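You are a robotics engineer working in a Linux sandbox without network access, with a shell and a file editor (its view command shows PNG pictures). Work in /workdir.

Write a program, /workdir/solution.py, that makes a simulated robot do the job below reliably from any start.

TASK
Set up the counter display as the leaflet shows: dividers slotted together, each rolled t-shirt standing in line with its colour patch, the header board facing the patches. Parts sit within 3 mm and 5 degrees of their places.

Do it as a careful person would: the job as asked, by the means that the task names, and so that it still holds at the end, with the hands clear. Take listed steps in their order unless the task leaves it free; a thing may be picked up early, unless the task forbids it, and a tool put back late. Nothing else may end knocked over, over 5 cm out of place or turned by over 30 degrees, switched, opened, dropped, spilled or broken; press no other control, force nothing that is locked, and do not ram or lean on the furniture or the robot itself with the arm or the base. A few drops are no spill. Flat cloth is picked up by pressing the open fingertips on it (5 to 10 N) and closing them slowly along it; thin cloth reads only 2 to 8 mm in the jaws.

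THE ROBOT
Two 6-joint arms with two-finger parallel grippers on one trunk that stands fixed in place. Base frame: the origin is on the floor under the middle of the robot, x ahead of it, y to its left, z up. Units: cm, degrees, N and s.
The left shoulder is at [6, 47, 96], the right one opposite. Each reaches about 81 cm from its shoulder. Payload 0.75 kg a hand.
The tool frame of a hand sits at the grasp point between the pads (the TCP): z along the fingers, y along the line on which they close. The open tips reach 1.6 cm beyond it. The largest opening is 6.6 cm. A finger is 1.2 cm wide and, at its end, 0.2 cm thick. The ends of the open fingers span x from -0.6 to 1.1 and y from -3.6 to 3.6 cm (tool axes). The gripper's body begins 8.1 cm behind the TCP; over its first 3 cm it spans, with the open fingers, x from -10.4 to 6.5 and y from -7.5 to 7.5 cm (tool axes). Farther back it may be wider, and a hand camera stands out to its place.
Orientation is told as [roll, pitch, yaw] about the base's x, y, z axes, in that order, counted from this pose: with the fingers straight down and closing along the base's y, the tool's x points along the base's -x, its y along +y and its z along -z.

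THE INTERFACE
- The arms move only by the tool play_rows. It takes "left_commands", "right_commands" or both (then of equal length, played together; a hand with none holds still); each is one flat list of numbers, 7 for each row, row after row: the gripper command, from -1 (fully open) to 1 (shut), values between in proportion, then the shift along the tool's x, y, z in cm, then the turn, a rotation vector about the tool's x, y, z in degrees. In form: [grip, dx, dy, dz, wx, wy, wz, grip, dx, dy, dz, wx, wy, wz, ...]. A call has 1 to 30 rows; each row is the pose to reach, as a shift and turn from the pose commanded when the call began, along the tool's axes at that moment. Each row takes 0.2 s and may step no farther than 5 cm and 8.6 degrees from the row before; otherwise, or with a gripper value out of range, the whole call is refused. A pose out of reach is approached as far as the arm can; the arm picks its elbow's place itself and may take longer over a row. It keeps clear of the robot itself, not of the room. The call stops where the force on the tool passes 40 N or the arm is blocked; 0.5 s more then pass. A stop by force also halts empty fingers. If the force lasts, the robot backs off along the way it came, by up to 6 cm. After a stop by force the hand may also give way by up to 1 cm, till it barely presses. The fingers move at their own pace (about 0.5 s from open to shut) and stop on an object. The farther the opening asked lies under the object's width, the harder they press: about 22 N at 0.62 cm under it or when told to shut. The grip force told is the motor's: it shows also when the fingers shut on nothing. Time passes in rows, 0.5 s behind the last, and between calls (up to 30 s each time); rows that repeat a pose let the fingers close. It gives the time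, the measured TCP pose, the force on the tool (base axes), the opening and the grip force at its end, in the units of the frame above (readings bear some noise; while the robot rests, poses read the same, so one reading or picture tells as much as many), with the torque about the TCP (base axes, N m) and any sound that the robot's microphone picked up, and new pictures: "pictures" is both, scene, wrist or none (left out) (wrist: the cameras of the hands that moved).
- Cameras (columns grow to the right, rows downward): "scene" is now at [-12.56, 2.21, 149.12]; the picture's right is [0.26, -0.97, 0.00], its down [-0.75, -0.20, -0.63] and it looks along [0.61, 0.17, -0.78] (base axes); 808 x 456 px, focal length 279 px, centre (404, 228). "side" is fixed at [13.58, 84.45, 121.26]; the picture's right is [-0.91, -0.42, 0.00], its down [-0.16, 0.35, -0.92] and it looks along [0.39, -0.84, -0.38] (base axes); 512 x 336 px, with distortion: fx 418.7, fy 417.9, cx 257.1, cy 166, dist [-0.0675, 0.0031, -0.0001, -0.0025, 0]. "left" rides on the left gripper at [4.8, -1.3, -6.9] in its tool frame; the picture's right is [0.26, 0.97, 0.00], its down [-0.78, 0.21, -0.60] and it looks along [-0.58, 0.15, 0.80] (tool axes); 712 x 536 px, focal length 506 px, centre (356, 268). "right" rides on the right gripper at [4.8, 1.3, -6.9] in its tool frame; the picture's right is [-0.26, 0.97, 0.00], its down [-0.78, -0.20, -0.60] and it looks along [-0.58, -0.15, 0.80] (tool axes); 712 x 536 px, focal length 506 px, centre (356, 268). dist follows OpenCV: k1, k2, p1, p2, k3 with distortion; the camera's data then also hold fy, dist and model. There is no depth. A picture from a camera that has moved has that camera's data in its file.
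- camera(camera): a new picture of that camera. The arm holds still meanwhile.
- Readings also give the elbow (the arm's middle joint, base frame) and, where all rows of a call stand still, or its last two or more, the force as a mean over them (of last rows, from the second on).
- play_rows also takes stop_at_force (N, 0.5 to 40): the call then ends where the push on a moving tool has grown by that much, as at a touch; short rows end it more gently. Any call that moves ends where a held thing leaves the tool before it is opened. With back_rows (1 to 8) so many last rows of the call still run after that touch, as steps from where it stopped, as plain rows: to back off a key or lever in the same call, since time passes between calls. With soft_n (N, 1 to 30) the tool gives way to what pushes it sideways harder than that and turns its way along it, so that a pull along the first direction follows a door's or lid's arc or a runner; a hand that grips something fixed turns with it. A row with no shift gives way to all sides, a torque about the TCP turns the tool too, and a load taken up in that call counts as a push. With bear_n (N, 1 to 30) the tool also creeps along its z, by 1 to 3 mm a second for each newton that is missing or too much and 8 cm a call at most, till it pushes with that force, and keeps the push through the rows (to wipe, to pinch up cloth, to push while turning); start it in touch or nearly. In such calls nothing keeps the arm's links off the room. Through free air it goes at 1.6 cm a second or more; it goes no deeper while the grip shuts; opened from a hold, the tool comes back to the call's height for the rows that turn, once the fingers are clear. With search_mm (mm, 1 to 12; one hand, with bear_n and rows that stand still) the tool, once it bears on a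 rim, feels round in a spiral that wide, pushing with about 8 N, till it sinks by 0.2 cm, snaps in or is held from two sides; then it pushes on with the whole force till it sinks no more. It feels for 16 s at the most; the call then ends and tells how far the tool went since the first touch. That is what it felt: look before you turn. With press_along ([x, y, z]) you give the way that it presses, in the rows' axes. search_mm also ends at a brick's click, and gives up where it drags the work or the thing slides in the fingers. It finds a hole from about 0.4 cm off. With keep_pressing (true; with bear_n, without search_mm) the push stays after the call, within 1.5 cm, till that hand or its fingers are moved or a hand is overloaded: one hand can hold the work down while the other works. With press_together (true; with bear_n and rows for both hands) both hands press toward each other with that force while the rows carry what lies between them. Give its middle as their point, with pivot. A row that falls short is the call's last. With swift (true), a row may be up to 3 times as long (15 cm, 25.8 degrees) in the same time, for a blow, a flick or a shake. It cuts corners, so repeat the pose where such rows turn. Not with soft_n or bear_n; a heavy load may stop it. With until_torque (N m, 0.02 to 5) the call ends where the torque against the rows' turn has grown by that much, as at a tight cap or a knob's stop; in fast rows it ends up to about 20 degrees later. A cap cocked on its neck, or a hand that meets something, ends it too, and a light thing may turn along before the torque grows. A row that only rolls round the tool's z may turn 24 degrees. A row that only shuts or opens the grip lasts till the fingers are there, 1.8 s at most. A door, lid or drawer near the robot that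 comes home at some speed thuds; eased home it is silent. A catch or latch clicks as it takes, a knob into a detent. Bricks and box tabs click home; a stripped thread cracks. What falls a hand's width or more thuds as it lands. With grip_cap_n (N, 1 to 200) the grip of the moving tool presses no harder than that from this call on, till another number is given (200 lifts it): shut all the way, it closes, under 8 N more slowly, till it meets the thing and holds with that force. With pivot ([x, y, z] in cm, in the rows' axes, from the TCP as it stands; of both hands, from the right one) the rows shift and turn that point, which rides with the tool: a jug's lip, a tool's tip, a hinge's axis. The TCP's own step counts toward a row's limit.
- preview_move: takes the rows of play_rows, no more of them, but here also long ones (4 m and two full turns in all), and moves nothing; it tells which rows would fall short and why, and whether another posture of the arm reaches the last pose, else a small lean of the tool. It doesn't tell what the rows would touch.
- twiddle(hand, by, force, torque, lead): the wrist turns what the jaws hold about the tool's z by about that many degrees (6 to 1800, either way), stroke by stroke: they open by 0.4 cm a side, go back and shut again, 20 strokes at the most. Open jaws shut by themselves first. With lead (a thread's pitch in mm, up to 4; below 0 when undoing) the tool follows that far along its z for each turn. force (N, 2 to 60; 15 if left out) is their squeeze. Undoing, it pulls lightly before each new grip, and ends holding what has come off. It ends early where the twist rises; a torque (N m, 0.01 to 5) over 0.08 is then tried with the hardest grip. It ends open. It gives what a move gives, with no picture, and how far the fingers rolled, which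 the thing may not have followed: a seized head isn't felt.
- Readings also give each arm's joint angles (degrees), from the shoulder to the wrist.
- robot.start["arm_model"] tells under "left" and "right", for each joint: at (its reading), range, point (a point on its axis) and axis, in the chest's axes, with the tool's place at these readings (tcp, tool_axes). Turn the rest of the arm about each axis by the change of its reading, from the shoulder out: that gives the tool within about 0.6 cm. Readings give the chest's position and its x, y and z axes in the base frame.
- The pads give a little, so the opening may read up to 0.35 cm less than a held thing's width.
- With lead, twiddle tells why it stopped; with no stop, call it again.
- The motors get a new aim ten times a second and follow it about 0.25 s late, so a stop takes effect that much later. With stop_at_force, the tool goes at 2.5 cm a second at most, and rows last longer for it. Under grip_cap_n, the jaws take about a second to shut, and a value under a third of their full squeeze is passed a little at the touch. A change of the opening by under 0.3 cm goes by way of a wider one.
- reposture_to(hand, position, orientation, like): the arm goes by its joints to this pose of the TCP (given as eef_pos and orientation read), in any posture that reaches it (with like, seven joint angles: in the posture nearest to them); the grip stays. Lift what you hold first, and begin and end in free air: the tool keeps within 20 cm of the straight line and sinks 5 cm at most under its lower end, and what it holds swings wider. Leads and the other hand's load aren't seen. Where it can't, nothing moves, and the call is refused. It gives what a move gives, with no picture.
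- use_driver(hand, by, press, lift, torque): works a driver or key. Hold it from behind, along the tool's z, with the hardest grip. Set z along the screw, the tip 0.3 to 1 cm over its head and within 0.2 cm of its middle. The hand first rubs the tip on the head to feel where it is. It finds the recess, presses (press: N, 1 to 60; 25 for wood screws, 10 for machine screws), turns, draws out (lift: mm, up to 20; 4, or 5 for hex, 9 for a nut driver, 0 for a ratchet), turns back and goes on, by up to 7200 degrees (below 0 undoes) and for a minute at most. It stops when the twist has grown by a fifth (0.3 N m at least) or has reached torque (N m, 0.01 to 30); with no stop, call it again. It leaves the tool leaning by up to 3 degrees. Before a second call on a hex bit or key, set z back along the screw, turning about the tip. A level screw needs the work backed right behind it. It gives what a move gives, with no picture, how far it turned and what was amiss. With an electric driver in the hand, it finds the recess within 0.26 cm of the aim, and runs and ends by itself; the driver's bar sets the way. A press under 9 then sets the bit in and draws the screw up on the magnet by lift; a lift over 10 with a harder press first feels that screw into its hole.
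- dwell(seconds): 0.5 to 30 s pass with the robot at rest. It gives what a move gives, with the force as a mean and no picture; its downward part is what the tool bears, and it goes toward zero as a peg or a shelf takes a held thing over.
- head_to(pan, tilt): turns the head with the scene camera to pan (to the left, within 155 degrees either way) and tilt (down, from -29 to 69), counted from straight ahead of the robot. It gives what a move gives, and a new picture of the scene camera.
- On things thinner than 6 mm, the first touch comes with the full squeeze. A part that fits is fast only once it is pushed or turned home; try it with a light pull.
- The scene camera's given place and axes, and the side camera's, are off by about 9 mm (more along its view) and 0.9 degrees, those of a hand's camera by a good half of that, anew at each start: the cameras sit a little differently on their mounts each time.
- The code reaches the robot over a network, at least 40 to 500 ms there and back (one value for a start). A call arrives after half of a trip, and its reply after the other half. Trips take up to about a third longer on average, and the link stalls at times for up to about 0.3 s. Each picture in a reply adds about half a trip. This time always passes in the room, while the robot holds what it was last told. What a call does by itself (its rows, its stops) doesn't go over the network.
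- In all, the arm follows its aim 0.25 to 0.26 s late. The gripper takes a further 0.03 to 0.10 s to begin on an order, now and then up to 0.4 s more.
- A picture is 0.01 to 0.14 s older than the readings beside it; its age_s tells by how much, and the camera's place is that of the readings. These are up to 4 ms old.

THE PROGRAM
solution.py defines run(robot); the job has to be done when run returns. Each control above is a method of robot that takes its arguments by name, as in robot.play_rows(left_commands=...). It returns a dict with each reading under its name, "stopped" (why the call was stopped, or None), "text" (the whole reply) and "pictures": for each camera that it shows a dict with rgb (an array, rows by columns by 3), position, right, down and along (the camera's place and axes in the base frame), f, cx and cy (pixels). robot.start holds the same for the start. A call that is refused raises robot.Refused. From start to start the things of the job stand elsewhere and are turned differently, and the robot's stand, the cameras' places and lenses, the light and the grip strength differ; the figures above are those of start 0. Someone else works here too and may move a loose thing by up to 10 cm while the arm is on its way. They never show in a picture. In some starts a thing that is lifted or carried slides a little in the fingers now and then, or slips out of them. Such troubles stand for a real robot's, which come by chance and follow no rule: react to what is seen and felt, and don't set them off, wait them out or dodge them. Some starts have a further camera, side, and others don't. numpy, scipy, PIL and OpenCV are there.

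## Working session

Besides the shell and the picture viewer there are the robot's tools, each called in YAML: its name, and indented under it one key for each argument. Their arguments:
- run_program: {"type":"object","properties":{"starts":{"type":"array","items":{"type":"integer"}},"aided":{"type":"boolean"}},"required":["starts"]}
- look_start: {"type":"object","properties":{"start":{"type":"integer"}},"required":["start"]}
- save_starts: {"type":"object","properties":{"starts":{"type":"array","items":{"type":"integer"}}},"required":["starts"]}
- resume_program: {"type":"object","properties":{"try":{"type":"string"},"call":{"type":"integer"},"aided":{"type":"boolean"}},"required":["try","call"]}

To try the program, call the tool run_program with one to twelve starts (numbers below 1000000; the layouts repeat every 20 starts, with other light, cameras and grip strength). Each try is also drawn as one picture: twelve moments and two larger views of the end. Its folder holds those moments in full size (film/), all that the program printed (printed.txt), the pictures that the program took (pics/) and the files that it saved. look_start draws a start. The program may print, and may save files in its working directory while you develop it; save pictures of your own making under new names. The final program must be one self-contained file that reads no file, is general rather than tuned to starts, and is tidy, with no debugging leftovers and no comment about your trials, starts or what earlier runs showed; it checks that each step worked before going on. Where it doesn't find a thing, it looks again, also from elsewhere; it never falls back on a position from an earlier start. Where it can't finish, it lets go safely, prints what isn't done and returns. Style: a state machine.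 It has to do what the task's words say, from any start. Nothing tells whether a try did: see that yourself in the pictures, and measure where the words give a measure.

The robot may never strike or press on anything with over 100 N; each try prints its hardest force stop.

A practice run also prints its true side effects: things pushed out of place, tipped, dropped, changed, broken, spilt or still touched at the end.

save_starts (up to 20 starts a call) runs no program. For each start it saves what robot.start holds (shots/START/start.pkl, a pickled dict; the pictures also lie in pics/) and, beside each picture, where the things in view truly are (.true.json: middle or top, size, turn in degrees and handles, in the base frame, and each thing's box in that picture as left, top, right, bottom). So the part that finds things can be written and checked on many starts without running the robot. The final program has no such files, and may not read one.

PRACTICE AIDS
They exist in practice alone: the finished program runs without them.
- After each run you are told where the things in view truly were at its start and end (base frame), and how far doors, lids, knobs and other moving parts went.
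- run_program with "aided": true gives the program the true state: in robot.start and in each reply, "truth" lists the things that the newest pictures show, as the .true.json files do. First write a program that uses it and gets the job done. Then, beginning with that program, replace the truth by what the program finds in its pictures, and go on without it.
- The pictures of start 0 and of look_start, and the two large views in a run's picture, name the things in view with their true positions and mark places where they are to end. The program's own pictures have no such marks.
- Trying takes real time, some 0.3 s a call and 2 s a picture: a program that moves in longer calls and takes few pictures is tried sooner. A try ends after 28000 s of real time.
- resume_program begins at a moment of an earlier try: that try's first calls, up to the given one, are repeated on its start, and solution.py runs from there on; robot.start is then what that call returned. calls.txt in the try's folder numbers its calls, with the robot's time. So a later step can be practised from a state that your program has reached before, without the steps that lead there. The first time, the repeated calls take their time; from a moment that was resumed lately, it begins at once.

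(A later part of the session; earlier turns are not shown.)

```bash
cd /workdir; ls; wc -l src/*; cat build.sh; ls runs
```

```text
__pycache__
bak
build.sh
dev
pics
runs
shots
solution.py
src
start0
tmp
  258 src/a_geometry.py
  160 src/b_arm.py
  327 src/c_vision.py
  115 src/d_motion.py
  175 src/e_plan.py
  285 src/f_job.py
   95 src/z_debug.py
 1415 total
#!/bin/bash
# build.sh [extra python line]
cd /workdir
{ cat src/[a-y]_*.py; echo; echo "STATES = [n for n in 'find_tray survey choose reach grasp carry align insert release finish search recover inspect set_down right_up nudge'.split() if hasattr(Job, n)]"; cat src/z_debug.py; echo "$1"; } > ${OUT:-solution.py}
python -m py_compile ${OUT:-solution.py}
002_start2
003_start2
004_start2
005_start2
005_start6
006_start16
006_start6
006_start7
006_start8
007_start0
008_start0
008_start1
008_start2
008_start3
```

```bash
cd /workdir; cat src/a_geometry.py src/b_arm.py
```

```text
"""Sets up the counter display: dividers, rolled t-shirts and header board.

The parts are found by matching their edges in the pictures.  The same matches
calibrate both arms and their cameras, so that the program works in true poses.
A state machine (class Job) then moves one part at a time and checks each step.
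Units are cm and, unless a name or a call says degrees, radians.
"""
from functools import lru_cache
from itertools import combinations, product

import cv2
import numpy as np
from scipy.spatial import ConvexHull
from scipy.spatial.transform import Rotation

X, Y, Z = np.eye(3)


# ---------------------------------------------------------------- poses

def pose(position=(0, 0, 0), rotation=np.eye(3)):
    T = np.eye(4)
    T[:3, :3], T[:3, 3] = rotation, position
    return T


def inv(T):
    return pose(-T[:3, :3].T @ T[:3, 3], T[:3, :3].T)


def apply(T, points):
    return np.asarray(points) @ T[:3, :3].T + T[:3, 3]


def rotate(vector):
    return cv2.Rodrigues(np.asarray(vector, float))[0]


def turn(axis, degrees):
    return pose(rotation=rotate(axis * np.radians(degrees)))


def step(d):
    """The pose for a shift d[:3] and a rotation vector d[3:]."""
    return pose(d[:3], rotate(d[3:]))


def gap(A, B):
    """Shift and rotation vector from B to A, along the outer axes."""
    turned = Rotation.from_matrix(A[:3, :3] @ B[:3, :3].T).as_rotvec()
    return np.r_[A[:3, 3] - B[:3, 3], turned]


def raised(T, height):
    return pose(height * Z) @ T


def adjoint(T):
    """Turns a small step in the frame T into the same motion in the outer frame."""
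    R = T[:3, :3]
    return np.block([[R, np.cross(T[:3, 3], R.T).T], [np.zeros((3, 3)), R]])


def spread(shift, degrees):
    """Covariance of a pose from its standard deviations."""
    return np.diag(np.r_[np.ones(3) * shift, np.ones(3) * np.radians(degrees)] ** 2)


def root(covariance):
    values, vectors = np.linalg.eigh(covariance)
    keep = values > 1e-12
    return vectors[:, keep] * np.sqrt(values[keep])


def norm(vectors):
    return np.linalg.norm(vectors, axis=-1)


def bearing(vector):
    return np.degrees(np.arctan2(vector[1], vector[0]))


def wrap(degrees):
    return (degrees + 180) % 360 - 180


# ---------------------------------------------------------------- shapes
# A part's frame lies in the middle of its foot, z up, x from its front to its back.

TRAY_X, TRAY_Y, TRAY_HEIGHT, TRAY_FLOOR = 8.675, 11.355, 6.17, 0.6
PITCH, GRID_X, HEADER_X = 5.3, -0.2, 7.81
PATCH_Z = 2.40, 4.18
BOARD = 0.3
ROLL_RADIUS, ROLL_HEIGHT = 2.2, 9.0
OPEN, TIP = 6.6, 1.57


class Shape:
    """Convex solids that hide and obstruct, and straight edges that a camera can see."""

    def __init__(self, length=0.0, height=0.0):
        self.length, self.height = length, height
        self.solids, self.corners = [], np.zeros((0, 3))
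        self.skin = np.zeros((0, 3))
        self.edges = np.zeros((0, 4, 3))

    def solid(self, corners):
        corners = np.array(corners, float)
        planes = np.unique(ConvexHull(corners).equations.round(5), axis=0)
        touches = np.abs(corners @ planes[:, :3].T + planes[:, 3]) < 1e-3
        ridges = [np.linspace(corners[i], corners[j], int(norm(corners[i] - corners[j]) / 0.5) + 2)
                  for i, j in combinations(range(len(corners)), 2) if (touches[i] & touches[j]).sum() > 1]
        self.solids.append(planes)
        self.corners = np.vstack([self.corners, corners])
        self.skin = np.vstack([self.skin, *ridges])

    def box(self, xs, ys, zs):
        self.solid(list(product(xs, ys, zs)))

    def edge(self, a, b, *faces):
        """An edge from a to b that shows where one of its faces (their normals) does."""
        a, b = np.array(a, float), np.array(b, float)
        count = int(norm(b - a) / 0.4 + 0.3)
        along = (b - a) / norm(b - a)
        samples = [[a + (b - a) * (i + 0.5) / count, along, faces[0], faces[-1]] for i in range(count)]
        self.edges = np.concatenate([self.edges, np.reshape(samples, (-1, 4, 3))])

    def outline(self, eye):
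        """Points and directions of the edges that face an eye."""
        sight = eye - self.edges[:, 0]
        facing = np.einsum('nfi,ni->nf', self.edges[:, 2:], sight).max(1) > 0.03 * norm(sight)
        return self.edges[facing, 0], self.edges[facing, 1]

    def hides(self, eye, points, margin=-0.01):
        hidden = np.zeros(len(points), bool)
        for planes in self.solids:
            room = margin - planes[:, 3] - planes[:, :3] @ eye
            rate = (points - eye) @ planes[:, :3].T
            reach = room / np.where(rate == 0, 1e-9, rate)
            enter, leave = np.where(rate < 0, reach, 0).max(1), np.where(rate >= 0, reach, 1).min(1)
            hidden |= enter < np.minimum(leave, 1)
        return hidden

    def distance(self, points):
        return np.min([(points @ planes[:, :3].T + planes[:, 3]).max(1) for planes in self.solids], axis=0)


class Roll(Shape):
    """A rolled t-shirt: a cylinder with rounded rims, seen by its silhouette."""
    RIM = 0.3

    def __init__(self):
        super().__init__(2 * ROLL_RADIUS, ROLL_HEIGHT)
        angles = np.arange(48) * np.pi / 24
        self.ring = np.c_[np.cos(angles), np.sin(angles), 0 * angles]
        self.solid([u * (ROLL_RADIUS - 0.08) + z * Z for u in self.ring[::3] for z in (0.12, ROLL_HEIGHT - 0.12)])

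    def outline(self, eye):
        points, directions = [], []
        if norm(eye[:2]) > ROLL_RADIUS:
            heights = np.arange(0.6, ROLL_HEIGHT - 0.5, 0.3)
            for side in (-1, 1):
                angle = np.arctan2(eye[1], eye[0]) + side * np.arccos(ROLL_RADIUS / norm(eye[:2]))
                points.append(ROLL_RADIUS * np.array([np.cos(angle), np.sin(angle), 0]) + np.outer(heights, Z))
                directions.append(np.tile(Z, (len(heights), 1)))
        for z, outward in ((self.RIM, -Z), (ROLL_HEIGHT - self.RIM, Z)):
            core = self.ring * (ROLL_RADIUS - self.RIM) + z * Z
            across, along = ((eye - core) * self.ring).sum(1), (eye - core) @ outward
            normal = np.abs(along)[:, None] * self.ring + np.outer(np.abs(across), outward)
            grazed = across * along < 0
            points.append((core + self.RIM * normal / norm(normal)[:, None])[grazed])
            directions.append(np.cross(Z, self.ring)[grazed])
        return np.vstack(points), np.vstack(directions)

    def distance(self, points):
        return np.maximum(norm(points[:, :2]) - ROLL_RADIUS, np.abs(points[:, 2] - ROLL_HEIGHT / 2) - ROLL_HEIGHT / 2)


def board_shape(length, height, notches=(), notches_up=False, top_corner=0.23):
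    shape, half = Shape(length, height), length / 2
    near, far = (top_corner, 0.38) if notches_up else (0.38, top_corner)
    rim = [(-half, near), (near - half, 0)]
    for y in notches:
        rim += [(y - 0.51, 0), (y - 0.19, 0.32), (y - 0.19, 2.87), (y + 0.19, 2.87), (y + 0.19, 0.32), (y + 0.51, 0)]
    rim += [(half - near, 0), (half, near), (half, height - far), (half - far, height),
            (far - half, height), (-half, height - far)]
    rim = np.array([(0, y, height - z if notches_up else z) for y, z in rim], float)[::-1 if notches_up else 1]
    for a, b in zip(rim, np.roll(rim, -1, axis=0)):
        for face in (X, -X):
            shape.edge(a + face * BOARD / 2, b + face * BOARD / 2, face, np.cross(b - a, X) / norm(b - a))
    shape.box((-BOARD / 2, BOARD / 2), (-half, half), (0, height))
    return shape


def tray_shape():
    shape = Shape(2 * TRAY_Y, TRAY_HEIGHT)
    top, inner_x, inner_y, pad_y = TRAY_HEIGHT, 8.0, 10.87, 10.45
    shape.box((-TRAY_X, TRAY_X), (-TRAY_Y, TRAY_Y), (0, TRAY_FLOOR))
    grooves = [GRID_X - PITCH / 2, GRID_X + PITCH / 2]
    pads = np.reshape([-inner_x] + [x + d for x in grooves for d in (-0.185, 0.185)] + [HEADER_X - 0.185], (3, 2))
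    for s in (-1, 1):
        shape.box((s * inner_x, s * TRAY_X), (-TRAY_Y, TRAY_Y), (0, top))
        shape.box((-TRAY_X, TRAY_X), (s * pad_y, s * TRAY_Y), (0, top))
        for z, face in ((0, []), (top, [Z])):
            shape.edge((s * TRAY_X, -TRAY_Y, z), (s * TRAY_X, TRAY_Y, z), s * X, *face)
            shape.edge((-TRAY_X, s * TRAY_Y, z), (TRAY_X, s * TRAY_Y, z), s * Y, *face)
        shape.edge((s * inner_x, -pad_y, top), (s * inner_x, pad_y, top), -s * X, Z)
        shape.edge((s * inner_x, -pad_y, TRAY_FLOOR), (s * inner_x, pad_y, TRAY_FLOOR), -s * X)
        for k in (-1, 1):
            shape.edge((k * TRAY_X, s * TRAY_Y, 0), (k * TRAY_X, s * TRAY_Y, top), k * X, s * Y)
        for a, b in pads:
            shape.edge((a + 0.3, s * pad_y, top), (b - 0.3, s * pad_y, top), Z, -s * Y)
            shape.edge((a + 0.3, s * inner_y, top), (b - 0.3, s * inner_y, top), Z)
        for x in pads.ravel()[1:]:
            shape.edge((x, s * pad_y, TRAY_FLOOR), (x, s * pad_y, top - 0.3), -s * Y)
    prints = [(-10.63, 10.63, 1.78, 4.81)] + [(y - 2, y + 2, *PATCH_Z) for y in COLUMNS]
    for y0, y1, z0, z1 in prints:
        frame = [(-TRAY_X - 0.01, y, z) for y, z in ((y0, z0), (y1, z0), (y1, z1), (y0, z1), (y0, z0))]
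        for a, b in zip(frame, frame[1:]):
            shape.edge(a, b, -X)
    return shape


@lru_cache(maxsize=None)
def finger_shape(width):
    """Both fingers in the tool frame, with the edges that their own camera sees."""
    shape = Shape()
    for s in (-1, 1):
        def at(x, y, z):
            return x, s * (y + width / 2), z
        waist = [at(x, y, -3) for x, y in product((-1.77, 1.76), (0.45, 2.19))]
        shape.solid(waist + [at(x, y, TIP) for x, y in product((-0.15, 0.82), (0, 0.2))])
        shape.solid(waist + [at(x, y, z) for x, y, z in product((-2.7, 2.9), (0.45, 2.5), (-5.5, -8.1))])
        inward = -s * Y
        shape.edge(at(0.70, 0, TIP), at(-0.07, 0, TIP), inward)
        shape.edge(at(-0.146, -0.006, 1.557), at(-1.772, 0.446, -3), inward)
        shape.edge(at(0.831, 0.191, 1.583), at(1.5, 1.633, -1.728), X)
    return shape


def wrist_shape(side):
    """The gripper's body, its cameras and the wrist, in the tool frame."""
    shape = Shape()
    shape.box((-1.8, 1.6), (-7.5, 7.5), (-9.9, -7.3))
    shape.box((-3.2, 3.2), (-3.0, 3.0), (-22.0, -9.9))
    shape.box((-10.6, -2.6), (-2.4, 2.4), (-14.0, -9.5))
    shape.box((2.6, 7.0), (-side * 2.9, side * 0.3), (-10.5, -6.3))
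    return shape


COLUMNS = PITCH * np.array([1.5, 0.5, -0.5, -1.5])
SHAPES = {
    'tray': tray_shape(),
    'long divider': board_shape(21.58, 5.6, (-PITCH, 0, PITCH), notches_up=True),
    'short divider': board_shape(15.5, 5.6, (-PITCH / 2, PITCH / 2)),
    'header board': board_shape(21.58, 16.5, top_corner=0.67),
    't-shirt': Roll(),
}


# ---------------------------------------------------------------- what is uncertain

class Frame:
    """An uncertain pose; corrections are small steps along its own axes."""

    def __init__(self, T=np.eye(4)):
        self.T = T

    def correct(self, d):
        self.T = self.T @ step(d)


class Offsets:
    """By how much an arm's joints truly stand off their readings."""

    def __init__(self):
        self.angles = np.zeros(6)

    def correct(self, d):
        self.angles = self.angles + d


class Belief:
    """One covariance over all uncertain items, six numbers each."""

    def __init__(self):
        self.items, self.P = [], np.zeros((0, 0))

    def reset(self, item, covariance):
        if item not in self.items:
            item.columns = slice(len(self.P), len(self.P) + 6)
            self.items.append(item)
            self.P = np.pad(self.P, (0, 6))
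        self.P[item.columns] = self.P[:, item.columns] = 0
        self.widen(item, covariance)

    def widen(self, item, covariance):
        self.P[item.columns, item.columns] += covariance

    def correct(self, d):
        for item in self.items:
            item.correct(d[item.columns])

    def snapshot(self):
        return self.P.copy(), [dict(vars(item)) for item in self.items]

    def restore(self, snapshot):
        self.P = snapshot[0]
        for item, values in zip(self.items, snapshot[1]):
            vars(item).update(values)

    def motion(self, item, effect):
        """Spreads an item's 6 x 6 effect over the columns of all items."""
        full = np.zeros((6, len(self.P)))
        full[:, item.columns] = effect
        return full


# ---------------------------------------------------------------- arms

JOINTS = [0, 1, 3, 4, 5, 6]
FINGERS_DOWN = np.diag([-1.0, 1.0, -1.0])
WRIST = np.array([0, 0, -20.0])


def leaning(yaw, tilt, roll=0):
    """A tool rotation whose fingers lean by tilt towards the bearing yaw (degrees)."""
    return turn(Z, yaw) @ turn(Y, -tilt) @ turn(X, roll) @ pose(rotation=FINGERS_DOWN)


def jacobian(tool, axes, points):
    return np.vstack([np.cross(axes, tool[:3, 3] - points).T, axes.T])


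def camera_pose(picture):
    axes = np.c_[picture['right'], picture['down'], picture['along']]
    return pose(picture['position'], Rotation.from_matrix(axes).as_matrix())


class Arm:
    """Kinematics and calibration of one arm.  q are the joint angles as they are read."""

    def __init__(self, name, start):
        model, chest = start['arm_model'][name], np.array(start['chest position'])
        self.name, self.side = name, 1 if name == 'left' else -1
        self.zero = np.radians(model['at'])[JOINTS]
        self.limits = np.radians(model['range'])[JOINTS]
        self.axes = np.array(model['axis'])[JOINTS]
        self.axes /= norm(self.axes)[:, None]
        self.points = np.array(model['point'])[JOINTS] + chest
        self.flange = pose(model['tcp'] + chest, Rotation.from_matrix(np.transpose(model['tool_axes'])).as_matrix())
        self.shoulder = self.points[1]
        self.body = wrist_shape(self.side)
        self.base, self.offsets, self.jitter = Frame(pose(self.shoulder)), Offsets(), Frame()
        self.mount = Frame(inv(self.told_pose(start)) @ camera_pose(start['pictures'][name]))
        self.read(start)

    def doubt(self, belief, shift):
        belief.reset(self.base, spread(shift, [0.6, 0.6, 2]))
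        belief.reset(self.offsets, np.diag(np.radians([1.5, 1, 1, 3, 3, 3]) ** 2))
        belief.reset(self.mount, spread([0.5, 0.5, 1.1], 0.5))
        belief.reset(self.jitter, spread(0, 0))

    def told_pose(self, reply):
        rotation = Rotation.from_euler('xyz', reply[self.name + '_orientation'], degrees=True).as_matrix()
        return pose(reply[self.name + '_eef_pos'], rotation @ FINGERS_DOWN)

    def read(self, reply):
        """Takes the joint angles that agree best with both the rounded angles and the told pose."""
        q = np.radians(reply[self.name + '_joint angles'])[JOINTS]
        at, axes, points = self.chain(q)
        weights = np.repeat([0.04, 1.0], 3)
        J = weights[:, None] * jacobian(at, axes, points)
        self.q = q + np.linalg.solve(J.T @ J + np.eye(6), J.T @ (weights * gap(self.told_pose(reply), at)))
        self.width = reply[self.name + '_width']

    def chain(self, q):
        """The tool pose of the flawless arm, and its joints' axes and points."""
        T, axes, points = np.eye(4), np.zeros((6, 3)), np.zeros((6, 3))
        for j in range(6):
            axes[j], points[j] = T[:3, :3] @ self.axes[j], apply(T, self.points[j])
            R = rotate(axes[j] * (q[j] - self.zero[j]))
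            T = pose(points[j] - R @ points[j], R) @ T
        return T @ self.flange, axes, points

    def solve(self, T, q):
        """Joint angles near q that bring the flawless arm to T."""
        for _ in range(40):
            at, axes, points = self.chain(q)
            miss = gap(T, at)
            if np.abs(miss).max() < 1e-4:
                break
            change = np.linalg.lstsq(jacobian(at, axes, points), miss, rcond=1e-6)[0]
            q = np.clip(q + change / max(1, np.abs(change).max() / 0.3), *self.limits.T)
        return q

    def stand(self):
        return self.base.T @ pose(-self.shoulder)

    def tool(self, q=None):
        """Where the tool truly is at the readings q."""
        q = self.q if q is None else q
        return self.stand() @ self.chain(q + self.offsets.angles)[0] @ self.jitter.T

    def angles(self, T, q):
        """The readings near q at which the tool truly is at T."""
        return self.solve(inv(self.stand()) @ T, q + self.offsets.angles) - self.offsets.angles

    def stretch(self, T):
        """How far the wrist is from the shoulder with the tool at T."""
        return norm(apply(T, WRIST) - self.base.T[:3, 3])

    def motion(self, belief, q):
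        """How the true tool moves with each correction of the belief."""
        _, axes, points = self.chain(q + self.offsets.angles)
        joints = adjoint(self.stand()) @ np.vstack([np.cross(points, axes).T, axes.T])
        return (belief.motion(self.base, adjoint(self.base.T)) + belief.motion(self.offsets, joints)
                + belief.motion(self.jitter, adjoint(self.tool(q))))
```

```bash
cd /workdir; cat src/c_vision.py
```

```text
# ---------------------------------------------------------------- pictures

class View:
    """A picture, with the state of the arms when it was taken."""
    BINS = 12

    def __init__(self, picture, arm, arms):
        self.arm, self.told = arm, camera_pose(picture)
        self.q = {a: a.q for a in arms}
        self.widths = {a: round(max(a.width, 0), 1) for a in arms}
        self.rgb, self.f = np.ascontiguousarray(picture['rgb']), picture['f']
        self.centre = np.array([picture['cx'], picture['cy']]) - 0.5
        self.size = np.array(self.rgb.shape[1::-1])
        self.smooth = cv2.GaussianBlur(self.rgb.astype(np.float32), (0, 0), 0.7)
        self.maps = None

    def camera(self):
        return self.arm.tool(self.q[self.arm]) @ self.arm.mount.T if self.arm else self.told

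    def pixels(self, local):
        return local[..., :2] / np.maximum(local[..., 2:], 0.1) * self.f + self.centre

    def inside(self, pixels):
        return ((pixels > 4) & (pixels < self.size - 5)).all(-1)

    def on_plane(self, pixels, height):
        """Where the rays of these pixels meet a level plane; far away if they don't."""
        camera = self.camera()
        rays = np.c_[(pixels - self.centre) / self.f, np.ones(len(pixels))] @ camera[:3, :3].T
        return camera[:3, 3] + rays * ((height - camera[2, 3]) / np.minimum(rays[:, 2:], -1e-3))

    def slopes(self, T, points, directions):
        """Pixels and normals of edges of a thing at T, and how its motion shifts them across."""
        camera = self.camera()
        M = inv(camera) @ T
        local = apply(M, points)
        pixels = self.pixels(local)
        along = self.pixels(apply(M, points + 0.01 * directions)) - pixels
        normals = along[:, ::-1] * [-1, 1] / (norm(along)[:, None] + 1e-12)
        depth = local[:, 2]
        pull = np.c_[normals, -(normals * local[:, :2]).sum(1) / depth] * (self.f / depth)[:, None] @ camera[:3, :3].T
        return pixels, normals, np.c_[pull, np.cross(apply(T, points), pull)]

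    def bins(self, normals):
        return np.round(np.arctan2(normals[..., 1], normals[..., 0]) * self.BINS / np.pi).astype(int) % self.BINS

    def edge_distance(self, pixels, normals):
        """Pixels to the nearest edge of the picture that runs the same way."""
        if self.maps is None:
            soft = cv2.GaussianBlur(self.smooth, (0, 0), 0.5)
            dx, dy = cv2.Sobel(soft, cv2.CV_32F, 1, 0), cv2.Sobel(soft, cv2.CV_32F, 0, 1)
            best = (dx * dx + dy * dy).argmax(2)[..., None]
            dx, dy = (np.take_along_axis(d, best, 2)[..., 0].astype(np.int16) for d in (dx, dy))
            edges = cv2.Canny(dx, dy, 20, 40, L2gradient=True) > 0
            angles = np.arctan2(dy, dx) * self.BINS / np.pi
            self.maps = np.zeros((self.BINS, *edges.shape), np.float16)
            for b in range(self.BINS):
                alike = edges & (np.abs((angles - b + self.BINS / 2) % self.BINS - self.BINS / 2) < 1.1)
                self.maps[b] = np.minimum(cv2.distanceTransform((~alike).astype(np.uint8), cv2.DIST_L2, 3), 99)
        at = np.clip(np.round(pixels), 0, self.size - 1).astype(int)
        return self.maps[self.bins(normals), at[..., 1], at[..., 0]].astype(np.float32)

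    def crossings(self, pixels, normals, radius):
        """Offsets and strengths of the five clearest edges along each normal."""
        offsets = np.arange(-radius - 2, radius + 3.0)
        lines = pixels[:, None] + offsets[:, None] * normals[:, None]
        profile = 0
        for aside in range(-2, 3):
            at = (lines + aside * (normals[:, ::-1] * [1, -1])[:, None]).astype(np.float32)
            profile += cv2.remap(self.smooth, at, None, cv2.INTER_CUBIC, borderMode=cv2.BORDER_REPLICATE) / 5
        slope = norm(profile[:, 2:] - profile[:, :-2]) / 2
        a, b, c = slope[:, :-2], slope[:, 1:-1], slope[:, 2:]
        peaks = np.where((b > a) & (b >= c), b, 0)
        places = offsets[2:-2] + np.clip(0.5 * (a - c) / np.minimum(a - 2 * b + c, -1e-6), -0.5, 0.5)
        order = np.argsort(-peaks, axis=1)[:, :5]
        peaks = np.take_along_axis(peaks, order, 1)
        return np.take_along_axis(places, order, 1), peaks ** 2 / (peaks ** 2 + 36)

    def segments(self):
        """The picture's straight lines, as pairs of pixels."""
        large = cv2.resize(self.rgb.max(2), None, fx=2, fy=2, interpolation=cv2.INTER_CUBIC)
        lines = cv2.createLineSegmentDetector().detect(large)[0]
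        return np.zeros((0, 2, 2)) if lines is None else lines.reshape(-1, 2, 2) / 2 - 0.25

    def tints(self, points):
        """Colours at these points, as two log ratios that don't depend on brightness."""
        at = np.round(self.pixels(apply(inv(self.camera()), points))).astype(int)
        red, green, blue = np.log(self.smooth[at[:, 1], at[:, 0]] + 4).T
        return np.c_[red - (green + blue) / 2, (green - blue) * 0.87]


def match_edges(A, offsets, strengths, z, blurs):
    """Finds the correction z (unit prior) whose edge shifts A z best meet the crossings.

    Returns z and its information matrix."""
    start = z
    for blur in blurs:
        miss = offsets - (A @ (z - start))[:, None]
        odds = strengths * np.exp(-0.5 * (miss / blur) ** 2)
        odds *= 0.25 / blur ** 2 / (odds.sum(1, keepdims=True) + 0.15)
        information = A.T @ (odds.sum(1)[:, None] * A) + np.eye(len(z))
        z = z + np.linalg.solve(information, A.T @ (odds * miss).sum(1) - z)
    return z, information


# ---------------------------------------------------------------- the things on the counter

class Thing(Frame):
    """The tray or a part.  T is its pose in the tool that holds it, in the tray it is in, or in the room."""

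    def __init__(self, kind, T):
        super().__init__(T)
        self.kind, self.shape = kind, SHAPES[kind]
        self.holder = self.tray = self.column = None

    def pose(self, view=None):
        if self.holder:
            return self.holder.tool(view.q[self.holder] if view else None) @ self.T
        return self.tray.T @ self.T if self.tray else self.T

    def put(self, T, holder=None, tray=None):
        self.holder, self.tray = holder, tray
        self.T = np.eye(4)
        self.T = inv(self.pose()) @ T


class World:
    """Keeps the things and the arms' calibration in step with the pictures."""

    def __init__(self, arms):
        self.arms, self.things, self.belief = arms, [], Belief()
        self.random = np.random.default_rng(0)
        for arm in arms:
            arm.doubt(self.belief, 1.0)

    def add(self, thing, covariance):
        if thing not in self.things:
            self.things.append(thing)
        self.belief.reset(thing, covariance)

    def shown(self, view, points, skip=None):
        """Which of these points the view shows; skip is a thing that hides nothing."""
        camera = view.camera()
        eye, local = camera[:3, 3], apply(inv(camera), points)
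        shown = (local[:, 2] > 1) & view.inside(view.pixels(local))
        blockers = [(thing.shape, thing.pose(view), -0.01) for thing in self.things if thing is not skip]
        for arm in self.arms:
            tool = arm.tool(view.q[arm])
            blockers.append((finger_shape(view.widths[arm]), tool, 0.08))
            if arm is not view.arm:
                blockers.append((arm.body, tool, 0.2))
        sight = (points - eye) / norm(points - eye)[:, None]
        for shape, T, margin in blockers:
            corners = apply(T, shape.corners) - eye
            middle = corners.mean(0)
            near = shown & (norm(np.cross(sight, middle)) < norm(corners - middle).max() + 0.5)
            if near.any():
                back = inv(T)
                shown[near] = ~shape.hides(apply(back, eye), apply(back, points[near]), margin)
        return shown

    def outline(self, view, thing, T):
        """The edge points and directions, in its own frame, that a thing at T would show."""
        eye = apply(inv(T), view.camera()[:3, 3])
        points, directions = thing.shape.outline(eye)
        keep = ~thing.shape.hides(eye, points)
        points, directions = points[keep], directions[keep]
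        keep = self.shown(view, apply(T, points), thing)
        return points[keep], directions[keep]

    def in_view(self, view):
        return [t for t in self.things if len(self.outline(view, t, t.pose(view))[0]) >= 12]

    def support(self, view, thing, T):
        """The share of a thing's edge points that lie on edges of the picture, and their number."""
        pixels, normals, _ = view.slopes(T, *self.outline(view, thing, T))
        return (view.edge_distance(pixels, normals) < 1.5).sum() / max(len(pixels), 1), len(pixels)

    def rater(self, views, thing, T):
        """A function that rates small steps of a thing from T, and how its edges feel these steps."""
        seen, feel = [], np.zeros((6, 6))
        for view in views:
            points, directions = self.outline(view, thing, T)
            stride = len(points) // 130 + 1
            points, directions = points[::stride], directions[::stride]
            if len(points):
                _, normals, slopes = view.slopes(T, points, directions)
                seen.append((view, inv(view.camera()) @ T, points, normals, stride))
                J = slopes @ adjoint(T)
                feel += J.T @ J / len(J) / len(views)

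        def rate(steps, blur):
            turns, score = Rotation.from_rotvec(steps[:, 3:]).as_matrix(), np.zeros(len(steps))
            for view, M, points, normals, stride in seen:
                local = points @ (M[:3, :3] @ turns).transpose(0, 2, 1) + apply(M, steps[:, :3])[:, None]
                pixels = view.pixels(local)
                nearness = np.exp(-0.5 * (view.edge_distance(pixels, normals) / blur) ** 2)
                score += stride * ((nearness - 0.4) * view.inside(pixels)).sum(1)
            return score
        return rate, feel

    def search(self, views, thing, T, covariance):
        """The step from T, within this covariance, that suits the views best, and its score."""
        rate, feel = self.rater(views, thing, T)
        L = root(covariance)
        feel, unit = L.T @ feel @ L, np.eye(L.shape[1])
        draws = int(np.clip(40 * np.sqrt(np.linalg.det(feel / 25 + unit)), 300, 60000))
        z = self.random.normal(size=(draws, len(unit)))
        z[0] = 0
        for blur in (6, 5, 4, 3, 2, 1.4, 1):
            score = np.concatenate([rate(part @ L.T, blur) for part in np.array_split(z, len(z) // 2000 + 1)])
            score -= 0.5 * (z * z).sum(1)
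            best = z[np.argsort(-score)[:int(np.sqrt(len(z)) / 4)]]
            near = root(np.linalg.inv(feel / (0.6 * blur) ** 2 + unit))
            z = np.repeat(best, 70, axis=0)
            z = np.vstack([best, z + self.random.normal(size=z.shape) @ near.T])
        return L @ best[0], score.max()

    def drift(self, view, thing):
        """How a thing moves against the view's camera with each correction of the belief."""
        belief, arm = self.belief, view.arm
        motion = -arm.motion(belief, view.q[arm]) - belief.motion(arm.mount, adjoint(view.camera()))
        if thing.holder:
            motion += thing.holder.motion(belief, view.q[thing.holder])
        if thing.tray:
            motion += belief.motion(thing.tray, adjoint(thing.tray.T))
        return motion + belief.motion(thing, adjoint(thing.pose(view)))

    def lock_on(self, view, thing):
        """The correction that puts a thing where it matches the view best, if it may be pixels away."""
        T = thing.pose(view)
        drift = adjoint(inv(T)) @ self.drift(view, thing)
        covariance = drift @ self.belief.P @ drift.T
        if np.trace(self.rater([view], thing, T)[1] @ covariance) < 2.5 ** 2:
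            return np.zeros(len(self.belief.P))
        found, _ = self.search([view], thing, T, 1.7 * covariance)
        return self.belief.P @ drift.T @ np.linalg.pinv(covariance, 1e-9) @ found

    def edge_rows(self, view, things, fingers):
        """Pixels, normals and dependence on the belief of all edge points in view."""
        rows = []
        for thing in things:
            T = thing.pose(view)
            pixels, normals, slopes = view.slopes(T, *self.outline(view, thing, T))
            rows.append((pixels, normals, slopes @ self.drift(view, thing)))
        if fingers:
            arm = view.arm
            edges = finger_shape(view.widths[arm]).edges
            pixels, normals, slopes = view.slopes(arm.tool(view.q[arm]), edges[:, 0], edges[:, 1])
            J = -slopes @ self.belief.motion(arm.mount, adjoint(view.camera()))
            rows.append([a[view.inside(pixels)] for a in (pixels, normals, J)])
        return [np.concatenate(a) for a in zip(*rows)]

    def fit(self, view, things, first, fingers):
        belief = self.belief
        L = root(belief.P)
        z = np.zeros(L.shape[1])
        for thing in [t for t in first if t in things]:
            change = self.lock_on(view, thing)
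            belief.correct(change)
            z += np.linalg.lstsq(L, change, rcond=None)[0]
        for radius, blurs in ((6, (2, 1.5, 1.2, 1)), (3, (1, 0.7, 0.7)), (3, (0.7, 0.7))):
            pixels, normals, J = self.edge_rows(view, things, fingers) if things else [[]] * 3
            if len(pixels) == 0:
                return
            better, information = match_edges(J @ L, *view.crossings(pixels, normals, radius), z, blurs)
            belief.correct(L @ (better - z))
            z = better
        belief.P = L @ np.linalg.solve(information, L.T)

    def absorb(self, view, first=(), fingers=False, enough=0.55):
        """Corrects the belief by a view, locking on to the things in first beforehand.

        Returns the support of each thing in view; one with too little has corrected nothing."""
        belief = self.belief
        for arm in self.arms:
            belief.reset(arm.jitter, spread(0.03, 0.04))
        belief.widen(view.arm.offsets, np.eye(6) * np.radians(0.01) ** 2)
        things, seen = self.in_view(view), {}
        while things:
            before = belief.snapshot()
            self.fit(view, things, first, fingers)
            seen.update({t: self.support(view, t, t.pose(view)) for t in things})
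            if all(seen[t][0] >= enough for t in things):
                break
            belief.restore(before)
            things = [t for t in things if seen[t][0] >= enough]
        for arm in self.arms:
            arm.jitter.T = np.eye(4)
        return seen

    def straight_guesses(self, views, kind, floor):
        """Upright poses of a board or tray whose top runs along a line of a picture, best first."""
        thing, guesses = Thing(kind, np.eye(4)), []
        sides = [pose(s * TRAY_X * X) for s in (-1, 1)] if kind == 'tray' else [np.eye(4)]
        for view in views:
            ends = view.on_plane(view.segments().reshape(-1, 2), floor + thing.shape.height).reshape(-1, 2, 3)
            for a, b in ends:
                middle, spare = (a + b) / 2, thing.shape.length - norm(b - a)
                if not (-2 < spare < thing.shape.length - 4 and on_counter(middle)):
                    continue
                heading = wrap(2 * (bearing(b - a) - 90)) / 2
                slides = np.outer(np.linspace(-1, 1, 61) * (spare / 2 + 1), np.eye(6)[1])
                for side in sides:
                    T = pose([*middle[:2], floor]) @ turn(Z, heading) @ side
                    scores = self.rater([view], thing, T)[0](slides, 2)
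                    guesses.append((scores.max(), T @ step(slides[scores.argmax()])))
        return [T for score, T in sorted(guesses, key=lambda g: -g[0]) if score > 0]

    def round_guesses(self, views, floor):
        """Places where the views show something like a standing roll, best first."""
        thing, guesses = Thing('t-shirt', np.eye(4)), []
        shifts = np.array([(x, y, 0, 0, 0, 0) for x, y in product(np.arange(-2, 2.1, 0.25), repeat=2)])
        for x, y in product(np.arange(*COUNTER_X, 4), np.arange(*COUNTER_Y, 4)):
            T = pose([x, y, floor])
            scores = self.rater(views, thing, T)[0](shifts, 2)
            guesses.append((scores.max(), T @ step(shifts[scores.argmax()])))
        return [T for score, T in sorted(guesses, key=lambda g: -g[0]) if score > 0]


COUNTER_X, COUNTER_Y = (26, 78), (-56, 56)


def on_counter(point):
    return COUNTER_X[0] < point[0] < COUNTER_X[1] and COUNTER_Y[0] < point[1] < COUNTER_Y[1]
```

```bash
cd /workdir; cat src/d_motion.py src/e_plan.py
```

```text
# ---------------------------------------------------------------- moving the arms

REACH = 59.8
SAG = np.radians([[0, 0, 0, 0], [-0.0098, 0, -0.0207, 0.0203], [0, -0.0133, -0.0038, -0.0459],
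                  [0, 0, -0.0682, -0.0256], [0, 0, -0.0457, -0.0273], [0, 0, 0, 0]])
FRICTION = np.radians([0.294, 0, 0.385, 0.109, 0.082, 0.33])
FRICTION_PER_LEVER = np.radians([0, 0.015, 0, 0, 0, 0])


class Stopped(Exception):
    """The robot ended a move early."""


def between(A, B, share):
    """A tool pose on the way from A to B; the wrist goes straight and so stays in reach."""
    start, end = A @ pose(WRIST), B @ pose(WRIST)
    d = share * gap(end, start)
    return pose(start[:3, 3] + d[:3], rotate(d[3:]) @ start[:3, :3]) @ pose(-WRIST)


def way_length(A, B):
    """In cm, with a turn counted by how far it swings the hand."""
    d = gap(B, A)
    return max(norm(d[:3]), 33 * norm(d[3:]))


class Driver:
    """Moves one arm to true poses, leading its soft joints by their sag and friction."""

    def __init__(self, robot, arm, arms):
        self.robot, self.arm, self.arms = robot, arm, arms
        self.command, self.opening = None, OPEN
        self.heading, self.bias = np.zeros(6), np.zeros((2, 6))

    def note(self, reply):
        for arm in self.arms:
            arm.read(reply)
        return reply

    def lead(self, q, heading):
        """The pose to command so that the joints stop at q when moving in the given directions."""
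        tool, axes, points = self.arm.chain(q)
        hand = apply(tool, -12 * Z)
        levers = np.array([np.cross(Z, axes) @ p for p in (points[2], points[4], hand)]).T
        levers -= (np.cross(Z, axes) * points).sum(1)[:, None]
        levers = np.c_[-levers, np.cross(Z, axes) @ tool[:3, 0]]
        friction = FRICTION + FRICTION_PER_LEVER * np.abs(levers[:, 2])
        bias = (self.bias * [1 + heading, 1 - heading]).mean(0)
        return self.arm.chain(q + (SAG * levers).sum(1) + friction * heading + bias)[0]

    def anchor(self, lift=0.0):
        """Commands an absolute pose where the tool is, since rows count from the last command."""
        arm = self.arm
        T = self.lead(arm.solve(raised(arm.chain(arm.q)[0], lift), arm.q), np.zeros(6))
        orientation = Rotation.from_matrix(T[:3, :3] @ FINGERS_DOWN).as_euler('xyz', degrees=True)
        self.note(self.robot.reposture_to(hand=arm.name, position=T[:3, 3].tolist(), orientation=orientation.tolist(),
                                          like=np.insert(np.degrees(arm.q), 2, 0).tolist()))
        self.command = T

    def play(self, commands, picture=False):
        rows = []
        for T in commands:
            rows += [1 - 2 * self.opening / OPEN, *gap(inv(self.command) @ T, np.eye(4)) * np.repeat([1, 180 / np.pi], 3)]
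        options = {self.arm.name + '_commands': [float(v) for v in rows], 'pictures': 'wrist' if picture else 'none'}
        reply = self.note(self.robot.play_rows(**options))
        self.command = commands[-1]
        if reply['stopped']:
            self.anchor()
            raise Stopped(reply['stopped'])
        return View(reply['pictures'][self.arm.name], self.arm, self.arms) if picture else None

    def look(self):
        return self.play([self.command], picture=True)

    def grip(self, opening):
        self.opening = float(np.clip(opening, 0, OPEN))
        self.play([self.command] * 3)

    def move(self, *goals, pace=2.3, sway=0.0, picture=False):
        """Goes through the goals, easing in and out of each.

        pace is in cm a row; sway is how far the fingers swing from side to side on the way."""
        arm, commands = self.arm, []
        at, q, self.heading = arm.tool(), arm.q, np.zeros(6)
        for goal in goals:
            stages = int(way_length(at, goal) / pace / 23) + 1
            for end in [between(at, goal, (i + 1) / stages) for i in range(stages)]:
                leg, count = [], int(way_length(at, end) / pace) + 3
                for t in np.arange(1, count + 1) / count:
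                    T = between(at, end, t if sway else t * t * (3 - 2 * t))
                    phase = 2 * np.pi * t * round(count / 6)
                    swing = rotate(sway / norm(WRIST) * np.array([np.sin(phase), 0.4 * np.sin(2 * phase), 0]))
                    ahead = arm.angles(T @ pose(WRIST, swing) @ pose(-WRIST), q)
                    self.heading, q = np.clip(self.heading + (ahead - q) / np.radians(0.04), -1, 1), ahead
                    leg.append(self.lead(q, self.heading))
                if len(commands) + len(leg) > 26:
                    self.play(commands)
                    commands = []
                commands, at = commands + leg, end
        return self.play(commands + commands[-1:] * 3 + [self.lead(q, np.zeros(6))], picture)

    def settle(self, goal, tolerance=0.1):
        """After a move through free air: learns from what is left of the way, and takes it out."""
        arm = self.arm
        for attempt in range(4):
            left = arm.angles(goal, arm.q) - arm.q
            self.bias += 0.7 * left * np.clip([self.heading, -self.heading], 0, 1)
            self.bias = np.clip(self.bias, -0.015, 0.015)
            miss = gap(goal, arm.tool())
            trace('  settle', _dg(miss), np.degrees(left), self.heading)
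            if max(norm(miss[:2]), abs(miss[2]) / 2, 12 * norm(miss[3:])) < tolerance or attempt == 3:
                return
            self.move(goal)


# ---------------------------------------------------------------- planning

HOVER = 1.5
BACK = pose(-8 * Z)


class Place:
    """Where a part belongs, in the tray's frame."""

    def __init__(self, kind, x, y, yaw=0, column=None):
        self.kind, self.column = kind, column
        self.T = pose([x, y, TRAY_FLOOR]) @ turn(Z, yaw)
        self.tries = 0


def leaflet_order():
    places = [Place('long divider', GRID_X + s * PITCH / 2, 0) for s in (1, -1)]
    places += [Place('short divider', GRID_X, s * PITCH, 90) for s in (1, 0, -1)]
    places += [Place('t-shirt', GRID_X + s * PITCH, y, column=c) for c, y in enumerate(COLUMNS) for s in (1, 0, -1)]
    return places + [Place('header board', HEADER_X, 0)]


def alike_turns(kind):
    """The turns about its upright axis after which a part fits its place as before."""
    return {'t-shirt': range(0, 360, 10), 'header board': [0]}.get(kind, [0, 180])


def approach_width(kind):
    return OPEN if kind == 't-shirt' else 2.6


def release_width(kind):
    return 0.8 + (2 * ROLL_RADIUS if kind == 't-shirt' else BOARD)


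def grips(kind):
    """Ways to pinch a part near its top, cheapest first: cost and tool pose in the part's frame."""
    shape, pad = SHAPES[kind], pose([-0.3, 0, -1.1])
    if kind == 't-shirt':
        return [((tilt / 20) ** 2, pose((shape.height - 1.9) * Z) @ leaning(0, tilt) @ pad) for tilt in range(0, 41, 4)]
    ways = []
    alongs = np.arange(-1, shape.length / 2 - 1.5, 0.5)
    for side, tilt, along, depth in product((1, -1), range(0, 66, 5), alongs, (1.6, 1.1)):
        if kind != 'long divider' or abs(along - PITCH * round(along / PITCH)) > 0.9:
            grip = pose([0, side * along, shape.height - depth]) @ leaning(-90 * side, tilt) @ pad
            ways.append((tilt / 20 + (along / 3) ** 2 / 2 + 2 * (1.6 - depth), grip))
    return sorted(ways, key=lambda way: way[0])


def bounds(shape, T):
    corners = apply(T, shape.corners)
    return corners.min(0), corners.max(0)


def separation(a, A, b, B):
    """About how far shape a at A is from shape b at B; negative if they overlap."""
    M = inv(B) @ A
    return min(b.distance(apply(M, a.skin)).min(), a.distance(apply(inv(M), b.skin)).min())


class Move:
    """One arm takes a part at source with a grip and brings it to target."""

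    def __init__(self, cost, arm, part, grip, source, target):
        self.cost, self.arm, self.part = cost, arm, part
        self.grip, self.source, self.target = grip, source, target


class Planner:
    """Chooses grips and ways that are in reach and clear of the things in the world."""

    def __init__(self, world, tray):
        self.world, self.tray = world, tray

    def floor(self):
        return self.tray.T[2, 3]

    def resting(self, skip=None):
        things = [t for t in self.world.things if t is not skip and not t.holder]
        return [(t.shape, t.pose(), *bounds(t.shape, t.pose())) for t in things]

    def room(self, movers, obstacles, plenty=2.0):
        """The least distance, up to plenty, from the moving shapes to obstacles and counter."""
        for shape, T in movers:
            low, high = bounds(shape, T)
            plenty = min(plenty, low[2] - self.floor())
            for other, at, other_low, other_high in obstacles:
                if max((low - other_high).max(), (other_low - high).max()) < plenty:
                    plenty = min(plenty, separation(shape, T, other, at))
        return plenty

    def hand(self, arm, tool, width):
        return [(finger_shape(round(width, 1)), tool), (arm.body, tool)]

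    def clear_lift(self, part, T):
        """How far a part at T has to rise to be above everything next to it."""
        low, high = bounds(part.shape, T)
        tops = [top[2] for _, _, foot, top in self.resting(part)
                if max((low - top)[:2].max(), (foot - high)[:2].max()) < 2.0]
        return max(tops + [self.floor() + 1.2]) + HOVER - low[2]

    def stance(self, arm, part, poses, grip, width, lift, obstacles):
        """The cost of the best of these alike poses for holding a part with a grip, and that pose."""
        rated = []
        for T in poses:
            tool = T @ grip
            stretch = max(arm.stretch(tool), arm.stretch(raised(tool, lift)))
            swing = wrap(bearing(np.cross(tool[:3, 1], Z)) - bearing(tool[:3, 3] - arm.shoulder))
            if stretch < REACH and abs(swing) < 100:
                rated.append(((max(stretch - 57, 0) / 2) ** 2 + (swing / 70) ** 2, T))
        best = (np.inf, None)
        for cost, T in sorted(rated, key=lambda r: r[0]):
            if cost >= best[0]:
                break
            tool = T @ grip
            room = self.room(self.hand(arm, tool, width) + self.hand(arm, tool @ pose(-3 * Z), width), obstacles, 1.0)
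            cost += ((1 - room) / 0.4) ** 2
            if room > 0.1 and cost < best[0]:
                best = cost, T
        return best

    def best_move(self, arm, part, source, target):
        """The cheapest way for an arm to bring a part from source to target, or None."""
        obstacles, best = self.resting(part), None
        turns = [turn(Z, angle) for angle in alike_turns(part.kind)]
        ends = [([T @ t for t in turns], width, self.clear_lift(part, T))
                for T, width in ((target, release_width(part.kind)), (source, approach_width(part.kind)))]
        for cost, grip in grips(part.kind):
            chosen = []
            for poses, width, lift in ends:
                if cost < (best.cost if best else np.inf):
                    extra, T = self.stance(arm, part, poses, grip, width, lift, obstacles)
                    cost += extra
                    chosen.append(T)
            if cost < (best.cost if best else np.inf) and separation(arm.body, grip, part.shape, np.eye(4)) > 0.3:
                best = Move(cost, arm, part, grip, chosen[1], chosen[0])
        return best

    def cheapest(self, parts, target):
        moves = [self.best_move(arm, part, part.pose(), target) for part in parts for arm in self.world.arms]
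        return min(filter(None, moves), key=lambda move: move.cost, default=None)

    def relay_spot(self, part, ground):
        """A free place among where the things stood at first, as near to both shoulders as can be."""
        obstacles = self.resting(part)
        spots = [pose([x, y, self.floor()]) for x, y in product(np.arange(*COUNTER_X, 0.5), np.arange(-20, 20))
                 if (ground @ [x, y, 1]).max() < 0.5]
        spots.sort(key=lambda T: max(norm(T[:2, 3] - arm.shoulder[:2]) for arm in self.world.arms))
        return next((T for T in spots if self.room([(part.shape, raised(T, 2.0))], obstacles) >= 1.9), None)

    def within_reach(self, arm, T):
        inward = (arm.shoulder - apply(T, WRIST)) * [1, 1, 0]
        while arm.stretch(T) > REACH:
            T = pose(0.2 * inward / norm(inward)) @ T
        return T

    def way(self, arm, goal, width, load=None):
        """Tool poses that lead up, across and down to a goal, over whatever stands between."""
        start, obstacles = arm.tool(), self.resting()
        for height in max(start[2, 3], goal[2, 3]) + np.arange(0, 15, 1.5):
            up, down = (self.within_reach(arm, raised(T, height - T[2, 3])) for T in (start, goal))
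            tools = [between(up, down, t) for t in np.linspace(0, 1, int(way_length(up, down) / 1.5) + 2)]
            if all(self.room(self.hand(arm, T, width) + ([(load.shape, T @ load.T)] if load else []), obstacles, HOVER)
                   > HOVER - 0.4 for T in tools):
                break
        return [T for T, end in ((up, start), (down, goal)) if way_length(T, end) > 0.3] + [goal]

    def viewpoint(self, arm, point, swing, tilt, roll, distance):
        """A tool pose, well above the things, whose camera has a point in the clear part of its picture."""
        R = leaning(bearing(point - arm.shoulder) + arm.side * swing, tilt, roll)
        sight = np.array([-0.47, 0.13 * arm.side, 0.87])
        T = pose(point) @ R @ pose(-arm.mount.T[:3, 3] - distance * sight)
        return self.within_reach(arm, raised(T, max(0, self.floor() + 22 - T[2, 3])))
```

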